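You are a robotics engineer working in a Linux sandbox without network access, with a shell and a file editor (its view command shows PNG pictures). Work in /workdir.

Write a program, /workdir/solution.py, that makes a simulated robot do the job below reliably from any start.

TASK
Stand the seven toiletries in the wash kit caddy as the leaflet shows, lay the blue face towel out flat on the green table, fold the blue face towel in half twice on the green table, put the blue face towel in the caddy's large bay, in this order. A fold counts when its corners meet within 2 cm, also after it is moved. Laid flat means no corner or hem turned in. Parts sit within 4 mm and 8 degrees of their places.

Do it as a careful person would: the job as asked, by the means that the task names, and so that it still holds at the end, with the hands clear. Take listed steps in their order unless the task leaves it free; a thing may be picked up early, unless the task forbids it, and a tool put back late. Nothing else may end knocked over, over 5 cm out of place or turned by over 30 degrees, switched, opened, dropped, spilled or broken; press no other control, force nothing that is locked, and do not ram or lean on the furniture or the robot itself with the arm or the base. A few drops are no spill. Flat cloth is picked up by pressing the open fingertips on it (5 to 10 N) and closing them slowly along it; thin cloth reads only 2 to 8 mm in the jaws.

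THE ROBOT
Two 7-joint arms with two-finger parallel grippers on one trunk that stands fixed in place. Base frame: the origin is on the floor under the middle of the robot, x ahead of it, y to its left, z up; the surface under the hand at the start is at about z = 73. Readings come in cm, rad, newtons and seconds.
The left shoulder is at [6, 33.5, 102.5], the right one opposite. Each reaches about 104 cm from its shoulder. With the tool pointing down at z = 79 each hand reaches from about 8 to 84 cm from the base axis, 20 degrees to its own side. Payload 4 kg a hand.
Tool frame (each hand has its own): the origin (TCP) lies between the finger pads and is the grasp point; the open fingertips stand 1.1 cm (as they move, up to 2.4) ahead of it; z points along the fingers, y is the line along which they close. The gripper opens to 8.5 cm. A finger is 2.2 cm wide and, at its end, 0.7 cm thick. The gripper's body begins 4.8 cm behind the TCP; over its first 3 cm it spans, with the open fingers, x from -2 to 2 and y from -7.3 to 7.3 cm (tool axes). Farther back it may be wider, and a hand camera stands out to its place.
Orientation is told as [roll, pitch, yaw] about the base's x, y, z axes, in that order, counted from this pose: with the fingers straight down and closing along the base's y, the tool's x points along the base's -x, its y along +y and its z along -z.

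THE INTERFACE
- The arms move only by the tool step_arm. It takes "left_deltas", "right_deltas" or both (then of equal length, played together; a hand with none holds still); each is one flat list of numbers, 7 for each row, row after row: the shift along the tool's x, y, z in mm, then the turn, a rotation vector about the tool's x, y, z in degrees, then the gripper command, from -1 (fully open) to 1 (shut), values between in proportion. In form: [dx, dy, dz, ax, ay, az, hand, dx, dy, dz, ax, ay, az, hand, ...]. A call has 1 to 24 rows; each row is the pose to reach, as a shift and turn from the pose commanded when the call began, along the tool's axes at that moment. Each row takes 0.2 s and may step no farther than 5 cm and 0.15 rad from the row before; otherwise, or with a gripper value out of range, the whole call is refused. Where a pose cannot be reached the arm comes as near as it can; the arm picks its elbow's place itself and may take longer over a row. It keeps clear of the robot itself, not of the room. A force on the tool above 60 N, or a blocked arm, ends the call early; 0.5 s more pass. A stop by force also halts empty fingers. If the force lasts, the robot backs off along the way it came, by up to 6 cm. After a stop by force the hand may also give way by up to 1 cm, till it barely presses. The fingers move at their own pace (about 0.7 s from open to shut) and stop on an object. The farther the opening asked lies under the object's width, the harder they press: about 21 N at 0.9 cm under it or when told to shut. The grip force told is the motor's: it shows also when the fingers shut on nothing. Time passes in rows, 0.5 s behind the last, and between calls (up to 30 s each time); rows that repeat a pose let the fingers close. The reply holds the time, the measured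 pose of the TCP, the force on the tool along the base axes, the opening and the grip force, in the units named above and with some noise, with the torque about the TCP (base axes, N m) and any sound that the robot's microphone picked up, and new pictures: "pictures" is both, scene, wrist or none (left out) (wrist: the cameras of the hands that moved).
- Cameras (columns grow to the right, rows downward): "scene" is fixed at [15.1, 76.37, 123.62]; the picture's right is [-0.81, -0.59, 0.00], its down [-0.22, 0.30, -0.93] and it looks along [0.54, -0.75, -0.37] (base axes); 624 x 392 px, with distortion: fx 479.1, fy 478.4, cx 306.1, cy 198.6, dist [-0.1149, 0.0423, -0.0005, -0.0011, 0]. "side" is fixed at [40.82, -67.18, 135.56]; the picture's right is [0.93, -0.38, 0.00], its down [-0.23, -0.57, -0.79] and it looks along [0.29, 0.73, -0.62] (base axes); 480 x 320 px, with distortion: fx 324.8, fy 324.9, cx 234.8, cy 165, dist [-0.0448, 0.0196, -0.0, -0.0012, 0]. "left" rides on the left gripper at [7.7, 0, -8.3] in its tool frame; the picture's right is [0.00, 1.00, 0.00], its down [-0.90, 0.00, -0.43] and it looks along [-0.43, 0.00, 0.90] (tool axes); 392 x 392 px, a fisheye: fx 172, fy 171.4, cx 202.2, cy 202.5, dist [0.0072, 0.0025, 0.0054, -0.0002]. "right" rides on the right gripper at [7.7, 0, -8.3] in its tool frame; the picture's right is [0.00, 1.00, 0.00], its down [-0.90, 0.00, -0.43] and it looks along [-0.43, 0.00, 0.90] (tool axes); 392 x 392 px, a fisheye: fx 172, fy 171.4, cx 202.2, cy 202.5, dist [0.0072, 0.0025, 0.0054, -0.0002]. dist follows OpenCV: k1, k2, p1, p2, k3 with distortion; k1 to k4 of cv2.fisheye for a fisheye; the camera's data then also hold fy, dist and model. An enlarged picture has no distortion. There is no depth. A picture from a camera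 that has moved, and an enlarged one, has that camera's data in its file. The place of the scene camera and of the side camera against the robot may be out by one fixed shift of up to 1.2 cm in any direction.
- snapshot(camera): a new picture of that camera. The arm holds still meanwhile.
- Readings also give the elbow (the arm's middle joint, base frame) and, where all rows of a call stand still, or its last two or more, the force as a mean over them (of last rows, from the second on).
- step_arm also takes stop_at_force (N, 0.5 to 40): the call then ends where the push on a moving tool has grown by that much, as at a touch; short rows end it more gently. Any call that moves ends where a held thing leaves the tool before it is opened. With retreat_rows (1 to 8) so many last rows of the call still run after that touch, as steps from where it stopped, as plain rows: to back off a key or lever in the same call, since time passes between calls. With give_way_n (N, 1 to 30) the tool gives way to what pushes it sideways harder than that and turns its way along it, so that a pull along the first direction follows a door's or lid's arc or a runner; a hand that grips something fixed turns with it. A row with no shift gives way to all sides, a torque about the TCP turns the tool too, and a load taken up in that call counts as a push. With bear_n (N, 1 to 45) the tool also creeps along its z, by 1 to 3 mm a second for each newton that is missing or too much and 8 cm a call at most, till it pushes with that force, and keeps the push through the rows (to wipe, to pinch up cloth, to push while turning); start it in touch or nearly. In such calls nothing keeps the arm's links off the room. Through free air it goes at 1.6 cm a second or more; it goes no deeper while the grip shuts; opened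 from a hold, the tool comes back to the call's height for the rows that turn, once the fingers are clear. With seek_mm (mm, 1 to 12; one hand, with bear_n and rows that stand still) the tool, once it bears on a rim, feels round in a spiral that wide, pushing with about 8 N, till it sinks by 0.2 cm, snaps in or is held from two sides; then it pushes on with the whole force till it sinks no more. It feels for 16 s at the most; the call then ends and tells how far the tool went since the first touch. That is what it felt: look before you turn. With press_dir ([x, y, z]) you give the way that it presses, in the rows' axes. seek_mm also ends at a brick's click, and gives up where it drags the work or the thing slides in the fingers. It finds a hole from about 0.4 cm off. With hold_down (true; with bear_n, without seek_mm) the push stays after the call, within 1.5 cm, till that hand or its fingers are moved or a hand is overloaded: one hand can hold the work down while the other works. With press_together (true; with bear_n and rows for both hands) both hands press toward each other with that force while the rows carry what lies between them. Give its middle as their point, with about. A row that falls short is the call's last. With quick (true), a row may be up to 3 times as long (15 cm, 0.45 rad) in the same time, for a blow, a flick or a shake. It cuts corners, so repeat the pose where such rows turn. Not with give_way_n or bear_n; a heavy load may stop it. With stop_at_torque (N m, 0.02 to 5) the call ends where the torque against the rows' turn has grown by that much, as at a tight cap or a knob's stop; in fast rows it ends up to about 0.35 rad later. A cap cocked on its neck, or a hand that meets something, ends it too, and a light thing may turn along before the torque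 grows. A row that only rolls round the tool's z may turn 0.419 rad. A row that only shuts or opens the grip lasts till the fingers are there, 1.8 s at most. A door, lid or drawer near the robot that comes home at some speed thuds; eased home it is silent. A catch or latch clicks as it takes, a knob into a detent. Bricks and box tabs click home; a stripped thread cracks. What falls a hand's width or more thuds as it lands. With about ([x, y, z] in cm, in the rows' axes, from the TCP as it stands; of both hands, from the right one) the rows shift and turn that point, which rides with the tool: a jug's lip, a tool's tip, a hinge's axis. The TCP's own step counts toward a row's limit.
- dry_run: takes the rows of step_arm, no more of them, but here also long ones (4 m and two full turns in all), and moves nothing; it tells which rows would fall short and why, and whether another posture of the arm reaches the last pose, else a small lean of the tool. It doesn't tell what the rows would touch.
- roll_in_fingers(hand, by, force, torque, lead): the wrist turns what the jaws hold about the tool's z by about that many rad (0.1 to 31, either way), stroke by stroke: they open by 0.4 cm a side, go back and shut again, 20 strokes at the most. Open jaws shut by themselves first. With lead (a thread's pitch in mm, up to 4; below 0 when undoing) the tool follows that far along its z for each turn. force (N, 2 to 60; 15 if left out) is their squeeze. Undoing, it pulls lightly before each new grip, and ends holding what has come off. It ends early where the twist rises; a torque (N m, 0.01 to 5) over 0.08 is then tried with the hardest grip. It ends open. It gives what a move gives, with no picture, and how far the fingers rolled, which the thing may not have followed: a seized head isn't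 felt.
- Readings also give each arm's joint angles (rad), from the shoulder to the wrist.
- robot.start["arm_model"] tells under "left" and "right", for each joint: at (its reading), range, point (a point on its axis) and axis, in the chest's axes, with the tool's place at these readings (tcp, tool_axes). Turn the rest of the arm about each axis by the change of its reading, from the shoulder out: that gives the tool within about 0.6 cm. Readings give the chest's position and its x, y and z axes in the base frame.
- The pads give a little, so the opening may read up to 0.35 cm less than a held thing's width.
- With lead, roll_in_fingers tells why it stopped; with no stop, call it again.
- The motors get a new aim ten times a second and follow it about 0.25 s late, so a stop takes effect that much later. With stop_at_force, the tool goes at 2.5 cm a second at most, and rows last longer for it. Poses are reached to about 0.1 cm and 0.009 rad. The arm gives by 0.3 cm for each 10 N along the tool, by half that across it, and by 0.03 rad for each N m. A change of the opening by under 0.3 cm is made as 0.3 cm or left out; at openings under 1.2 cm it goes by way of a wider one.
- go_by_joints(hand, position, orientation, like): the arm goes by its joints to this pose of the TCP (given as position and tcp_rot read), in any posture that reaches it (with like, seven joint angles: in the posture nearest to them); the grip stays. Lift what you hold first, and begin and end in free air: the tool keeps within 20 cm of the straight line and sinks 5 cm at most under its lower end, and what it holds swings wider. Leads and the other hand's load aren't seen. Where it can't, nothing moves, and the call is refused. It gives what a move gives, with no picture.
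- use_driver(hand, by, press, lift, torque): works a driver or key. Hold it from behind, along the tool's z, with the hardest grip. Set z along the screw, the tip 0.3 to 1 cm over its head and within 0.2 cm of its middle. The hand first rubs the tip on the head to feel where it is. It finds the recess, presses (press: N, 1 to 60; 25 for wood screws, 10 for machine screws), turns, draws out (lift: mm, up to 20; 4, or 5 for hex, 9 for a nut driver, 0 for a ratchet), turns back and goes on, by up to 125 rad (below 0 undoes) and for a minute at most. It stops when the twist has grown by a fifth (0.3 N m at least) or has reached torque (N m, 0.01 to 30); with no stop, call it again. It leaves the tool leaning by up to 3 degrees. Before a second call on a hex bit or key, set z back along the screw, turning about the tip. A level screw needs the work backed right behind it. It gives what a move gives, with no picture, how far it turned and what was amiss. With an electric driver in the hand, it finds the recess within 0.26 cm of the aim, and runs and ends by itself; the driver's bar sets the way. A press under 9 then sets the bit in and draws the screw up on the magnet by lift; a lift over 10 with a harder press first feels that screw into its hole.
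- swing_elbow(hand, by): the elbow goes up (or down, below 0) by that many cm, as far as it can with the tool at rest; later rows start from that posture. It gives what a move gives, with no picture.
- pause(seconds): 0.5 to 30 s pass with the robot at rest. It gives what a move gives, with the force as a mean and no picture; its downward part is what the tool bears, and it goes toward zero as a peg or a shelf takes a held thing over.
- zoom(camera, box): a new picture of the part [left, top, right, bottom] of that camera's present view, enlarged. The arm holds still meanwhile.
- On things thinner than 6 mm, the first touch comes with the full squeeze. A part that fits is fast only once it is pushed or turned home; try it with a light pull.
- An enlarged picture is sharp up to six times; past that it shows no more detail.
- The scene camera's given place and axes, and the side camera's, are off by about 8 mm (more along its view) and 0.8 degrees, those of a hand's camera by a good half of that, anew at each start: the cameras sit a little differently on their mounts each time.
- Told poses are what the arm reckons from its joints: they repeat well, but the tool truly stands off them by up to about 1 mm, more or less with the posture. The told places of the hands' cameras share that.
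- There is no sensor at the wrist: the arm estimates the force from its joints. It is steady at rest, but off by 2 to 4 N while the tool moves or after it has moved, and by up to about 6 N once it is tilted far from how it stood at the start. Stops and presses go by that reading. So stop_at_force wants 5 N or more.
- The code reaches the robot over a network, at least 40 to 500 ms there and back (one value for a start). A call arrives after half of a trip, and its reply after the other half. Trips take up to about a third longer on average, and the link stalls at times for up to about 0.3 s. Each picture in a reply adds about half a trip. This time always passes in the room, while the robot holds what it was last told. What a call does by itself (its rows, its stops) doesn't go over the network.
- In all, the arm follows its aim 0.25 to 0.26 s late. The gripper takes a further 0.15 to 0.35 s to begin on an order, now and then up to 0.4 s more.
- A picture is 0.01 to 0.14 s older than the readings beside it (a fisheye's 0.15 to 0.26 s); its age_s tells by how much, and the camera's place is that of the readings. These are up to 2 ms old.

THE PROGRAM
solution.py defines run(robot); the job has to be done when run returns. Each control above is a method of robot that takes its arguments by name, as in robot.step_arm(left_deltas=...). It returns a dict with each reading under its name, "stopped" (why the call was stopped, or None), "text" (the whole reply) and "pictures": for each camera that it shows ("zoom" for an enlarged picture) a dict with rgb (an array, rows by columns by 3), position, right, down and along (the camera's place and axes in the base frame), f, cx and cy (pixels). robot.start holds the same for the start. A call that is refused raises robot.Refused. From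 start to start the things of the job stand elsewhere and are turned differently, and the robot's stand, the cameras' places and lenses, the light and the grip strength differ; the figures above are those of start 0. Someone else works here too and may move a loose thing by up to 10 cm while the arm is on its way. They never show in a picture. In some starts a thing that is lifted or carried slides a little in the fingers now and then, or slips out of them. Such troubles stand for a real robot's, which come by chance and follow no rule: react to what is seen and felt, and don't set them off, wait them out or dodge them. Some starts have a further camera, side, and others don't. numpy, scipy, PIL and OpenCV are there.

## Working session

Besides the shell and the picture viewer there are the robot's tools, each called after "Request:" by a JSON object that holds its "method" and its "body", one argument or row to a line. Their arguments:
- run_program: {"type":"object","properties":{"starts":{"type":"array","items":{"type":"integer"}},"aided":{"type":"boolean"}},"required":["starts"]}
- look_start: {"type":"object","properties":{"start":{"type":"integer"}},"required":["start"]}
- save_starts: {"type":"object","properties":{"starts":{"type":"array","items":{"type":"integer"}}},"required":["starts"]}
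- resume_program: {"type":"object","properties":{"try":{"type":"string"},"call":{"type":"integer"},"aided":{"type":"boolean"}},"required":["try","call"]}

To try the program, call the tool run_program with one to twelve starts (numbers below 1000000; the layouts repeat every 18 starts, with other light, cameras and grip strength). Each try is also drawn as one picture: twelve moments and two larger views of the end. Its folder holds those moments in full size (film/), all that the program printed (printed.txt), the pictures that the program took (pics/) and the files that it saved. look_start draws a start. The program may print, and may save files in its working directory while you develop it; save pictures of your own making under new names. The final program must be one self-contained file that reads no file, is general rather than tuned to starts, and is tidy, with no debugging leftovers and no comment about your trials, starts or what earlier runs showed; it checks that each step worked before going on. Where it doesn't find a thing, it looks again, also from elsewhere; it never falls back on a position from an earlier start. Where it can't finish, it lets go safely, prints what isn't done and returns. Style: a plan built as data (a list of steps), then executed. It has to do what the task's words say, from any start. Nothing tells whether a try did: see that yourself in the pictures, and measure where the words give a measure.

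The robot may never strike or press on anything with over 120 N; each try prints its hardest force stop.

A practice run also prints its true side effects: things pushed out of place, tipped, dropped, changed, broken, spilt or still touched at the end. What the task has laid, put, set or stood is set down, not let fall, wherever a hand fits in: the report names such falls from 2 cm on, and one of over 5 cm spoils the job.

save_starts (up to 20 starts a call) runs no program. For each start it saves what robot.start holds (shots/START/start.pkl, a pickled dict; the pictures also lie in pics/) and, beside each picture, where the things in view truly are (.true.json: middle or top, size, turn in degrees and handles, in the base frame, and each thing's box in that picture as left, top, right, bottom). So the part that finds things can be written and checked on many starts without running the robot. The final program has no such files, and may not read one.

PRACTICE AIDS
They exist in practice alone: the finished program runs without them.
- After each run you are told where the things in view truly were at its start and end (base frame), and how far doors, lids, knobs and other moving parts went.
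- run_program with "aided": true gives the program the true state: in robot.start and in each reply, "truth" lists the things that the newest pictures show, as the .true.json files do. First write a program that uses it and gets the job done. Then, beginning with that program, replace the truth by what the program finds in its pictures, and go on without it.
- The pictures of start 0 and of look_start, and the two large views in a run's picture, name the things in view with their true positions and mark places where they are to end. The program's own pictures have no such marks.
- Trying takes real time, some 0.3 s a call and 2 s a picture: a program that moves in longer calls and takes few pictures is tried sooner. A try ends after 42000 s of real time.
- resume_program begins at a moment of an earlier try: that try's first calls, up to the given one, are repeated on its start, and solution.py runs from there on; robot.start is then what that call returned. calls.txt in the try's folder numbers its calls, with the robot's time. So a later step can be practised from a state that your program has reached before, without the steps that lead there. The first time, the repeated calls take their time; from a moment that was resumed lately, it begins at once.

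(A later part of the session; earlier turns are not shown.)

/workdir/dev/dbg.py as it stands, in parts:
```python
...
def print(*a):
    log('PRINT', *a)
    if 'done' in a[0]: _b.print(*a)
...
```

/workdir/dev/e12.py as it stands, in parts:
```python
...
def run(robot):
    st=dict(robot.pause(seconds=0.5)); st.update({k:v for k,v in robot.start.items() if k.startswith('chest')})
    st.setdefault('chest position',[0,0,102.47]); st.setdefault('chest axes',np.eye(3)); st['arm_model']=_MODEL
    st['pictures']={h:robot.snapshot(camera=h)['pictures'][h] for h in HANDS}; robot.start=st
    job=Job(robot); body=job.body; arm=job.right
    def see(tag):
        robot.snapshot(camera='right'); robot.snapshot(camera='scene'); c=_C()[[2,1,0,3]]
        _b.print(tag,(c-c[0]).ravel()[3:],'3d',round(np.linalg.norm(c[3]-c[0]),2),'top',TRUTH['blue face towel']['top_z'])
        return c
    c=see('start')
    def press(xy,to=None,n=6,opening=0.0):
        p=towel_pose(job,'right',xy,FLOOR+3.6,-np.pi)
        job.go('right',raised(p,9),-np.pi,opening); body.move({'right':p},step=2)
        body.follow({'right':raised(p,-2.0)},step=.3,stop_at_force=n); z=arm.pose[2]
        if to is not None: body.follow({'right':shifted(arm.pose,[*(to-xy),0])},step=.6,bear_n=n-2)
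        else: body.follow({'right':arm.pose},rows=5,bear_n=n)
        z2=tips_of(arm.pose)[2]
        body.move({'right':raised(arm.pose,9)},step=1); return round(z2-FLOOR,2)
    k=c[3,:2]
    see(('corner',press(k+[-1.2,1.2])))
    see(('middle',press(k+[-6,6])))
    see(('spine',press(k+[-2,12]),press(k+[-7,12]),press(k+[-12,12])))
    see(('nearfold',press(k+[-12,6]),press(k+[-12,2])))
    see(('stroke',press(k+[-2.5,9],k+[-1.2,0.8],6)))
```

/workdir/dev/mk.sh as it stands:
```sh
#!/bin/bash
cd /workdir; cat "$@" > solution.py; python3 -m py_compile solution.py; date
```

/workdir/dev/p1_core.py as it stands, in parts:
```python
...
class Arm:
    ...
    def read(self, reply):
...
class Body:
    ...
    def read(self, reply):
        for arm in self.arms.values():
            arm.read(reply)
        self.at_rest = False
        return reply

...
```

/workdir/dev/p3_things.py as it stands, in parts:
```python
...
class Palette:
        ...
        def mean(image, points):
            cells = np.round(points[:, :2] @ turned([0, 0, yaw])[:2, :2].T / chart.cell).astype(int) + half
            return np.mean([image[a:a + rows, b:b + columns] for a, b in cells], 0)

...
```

Request:
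{"method": "resume_program", "body": {
  "try": "019_start286",
  "call": 409,
  "aided": true
}}

```text
start 286: the program ran to its end; ended at 913 s after 62 calls; force stops 0; side effects: none; picture: runs/020_start286/film.png
truly, at the start (base frame, cm): wash kit caddy middle [63.7, -26.0, 74.2], turned -89.0 degrees; shampoo bottle middle [42.2, -27.5, 77.4], turned 37.0 degrees; cologne bottle middle [48.6, -40.3, 77.4], turned 114.0 degrees; mouthwash bottle middle [59.6, -40.8, 76.9], turned -61.0 degrees; lotion bottle middle [70.3, -40.2, 77.0], turned 5.0 degrees; soap box middle [42.3, -16.4, 76.6], turned 85.0 degrees; toothpaste box middle [40.8, -33.6, 78.2], turned 6.0 degrees; talc box middle [46.6, 1.3, 76.8], turned 51.0 degrees; blue face towel middle [62.4, 3.3, 74.8], its own corners [[61.7, 6.0, 73.3], [52.0, -4.1, 75.0], [64.9, -8.6, 73.3], [72.3, 14.2, 73.3]], 42% lying open; green table top [69.7, 22.0, 73.0], turned -90.0 degrees; caddy's large bay top [68.5, -25.9, 73.4], turned -89.0 degrees; price block middle [41.2, 20.0, 75.0], turned -90.0 degrees; red plug middle [49.2, -52.2, 73.5], turned 0.0 degrees; orange plug middle [44.6, -52.2, 73.5], turned 0.0 degrees; green plug middle [40.2, -52.1, 73.6], turned 0.0 degrees; blue plug middle [53.7, -63.5, 73.6], turned 0.0 degrees
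truly, at the end (base frame, cm): wash kit caddy middle [63.7, -26.0, 74.2], turned -89.0 degrees; shampoo bottle middle [56.9, -19.5, 77.8], turned 17.0 degrees; cologne bottle middle [56.9, -24.0, 77.8], turned 116.0 degrees; mouthwash bottle middle [56.9, -28.4, 77.3], turned -58.0 degrees; lotion bottle middle [56.9, -32.9, 77.4], turned 8.0 degrees; soap box middle [51.5, -20.6, 77.0], turned 91.0 degrees; toothpaste box middle [51.6, -26.7, 78.6], turned 91.0 degrees; talc box middle [51.7, -32.1, 77.2], turned 91.0 degrees; blue face towel middle [69.3, -29.1, 75.0], its own corners [[73.5, -35.1, 74.3], [73.7, -34.8, 73.8], [74.3, -34.4, 73.7], [73.2, -38.5, 76.0]], 25% lying open; green table top [69.7, 22.0, 73.0], turned -90.0 degrees; caddy's large bay top [68.5, -25.9, 73.4], turned -89.0 degrees; wash kit leaflet middle [91.5, -22.6, 86.3], turned -86.0 degrees; red plug middle [49.2, -52.2, 73.5], turned 0.0 degrees; yellow t-shirt middle [56.9, 43.0, 75.2], its own corners (two of the hem, then the upper outer ends) [[51.8, 40.7, 73.3], [57.3, 43.6, 73.2], [60.1, 36.8, 73.1], [52.5, 54.5, 73.1]], the middle of its top edge [61.4, 46.5, 73.2], 22% lying open; orange plug middle [44.6, -52.2, 73.5], turned 0.0 degrees; blue plug middle [53.7, -63.5, 73.6], turned 0.0 degrees
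start [-0.2 -0.4  0.5 -0.2  0.2  1.3  0.5  1.3  2.1] 3d 2.52 top 77.4
('corner', np.float64(1.29)) [-0.2 -0.4  0.5 -0.2  0.1  1.2  0.6  1.2  2. ] 3d 2.41 top 77.2
('middle', np.float64(1.21)) [-0.2 -0.4  0.5 -0.2  0.2  1.2  0.6  1.2  2.1] 3d 2.49 top 77.3
('spine', np.float64(1.32), np.float64(1.22), np.float64(1.26)) [-0.1 -0.4  0.5 -0.1  0.1  1.2  0.6  1.2  2.1] 3d 2.49 top 77.2
('nearfold', np.float64(1.22), np.float64(1.63)) [-0.2 -0.4  0.5 -0.3  0.1  1.2  0.5  1.2  2.1] 3d 2.47 top 76.8
('stroke', np.float64(1.23)) [-0.6 -0.4  0.1 -0.8 -0.7  0.6 -1.1 -4.1  2.3] 3d 4.83 top 77.6
```

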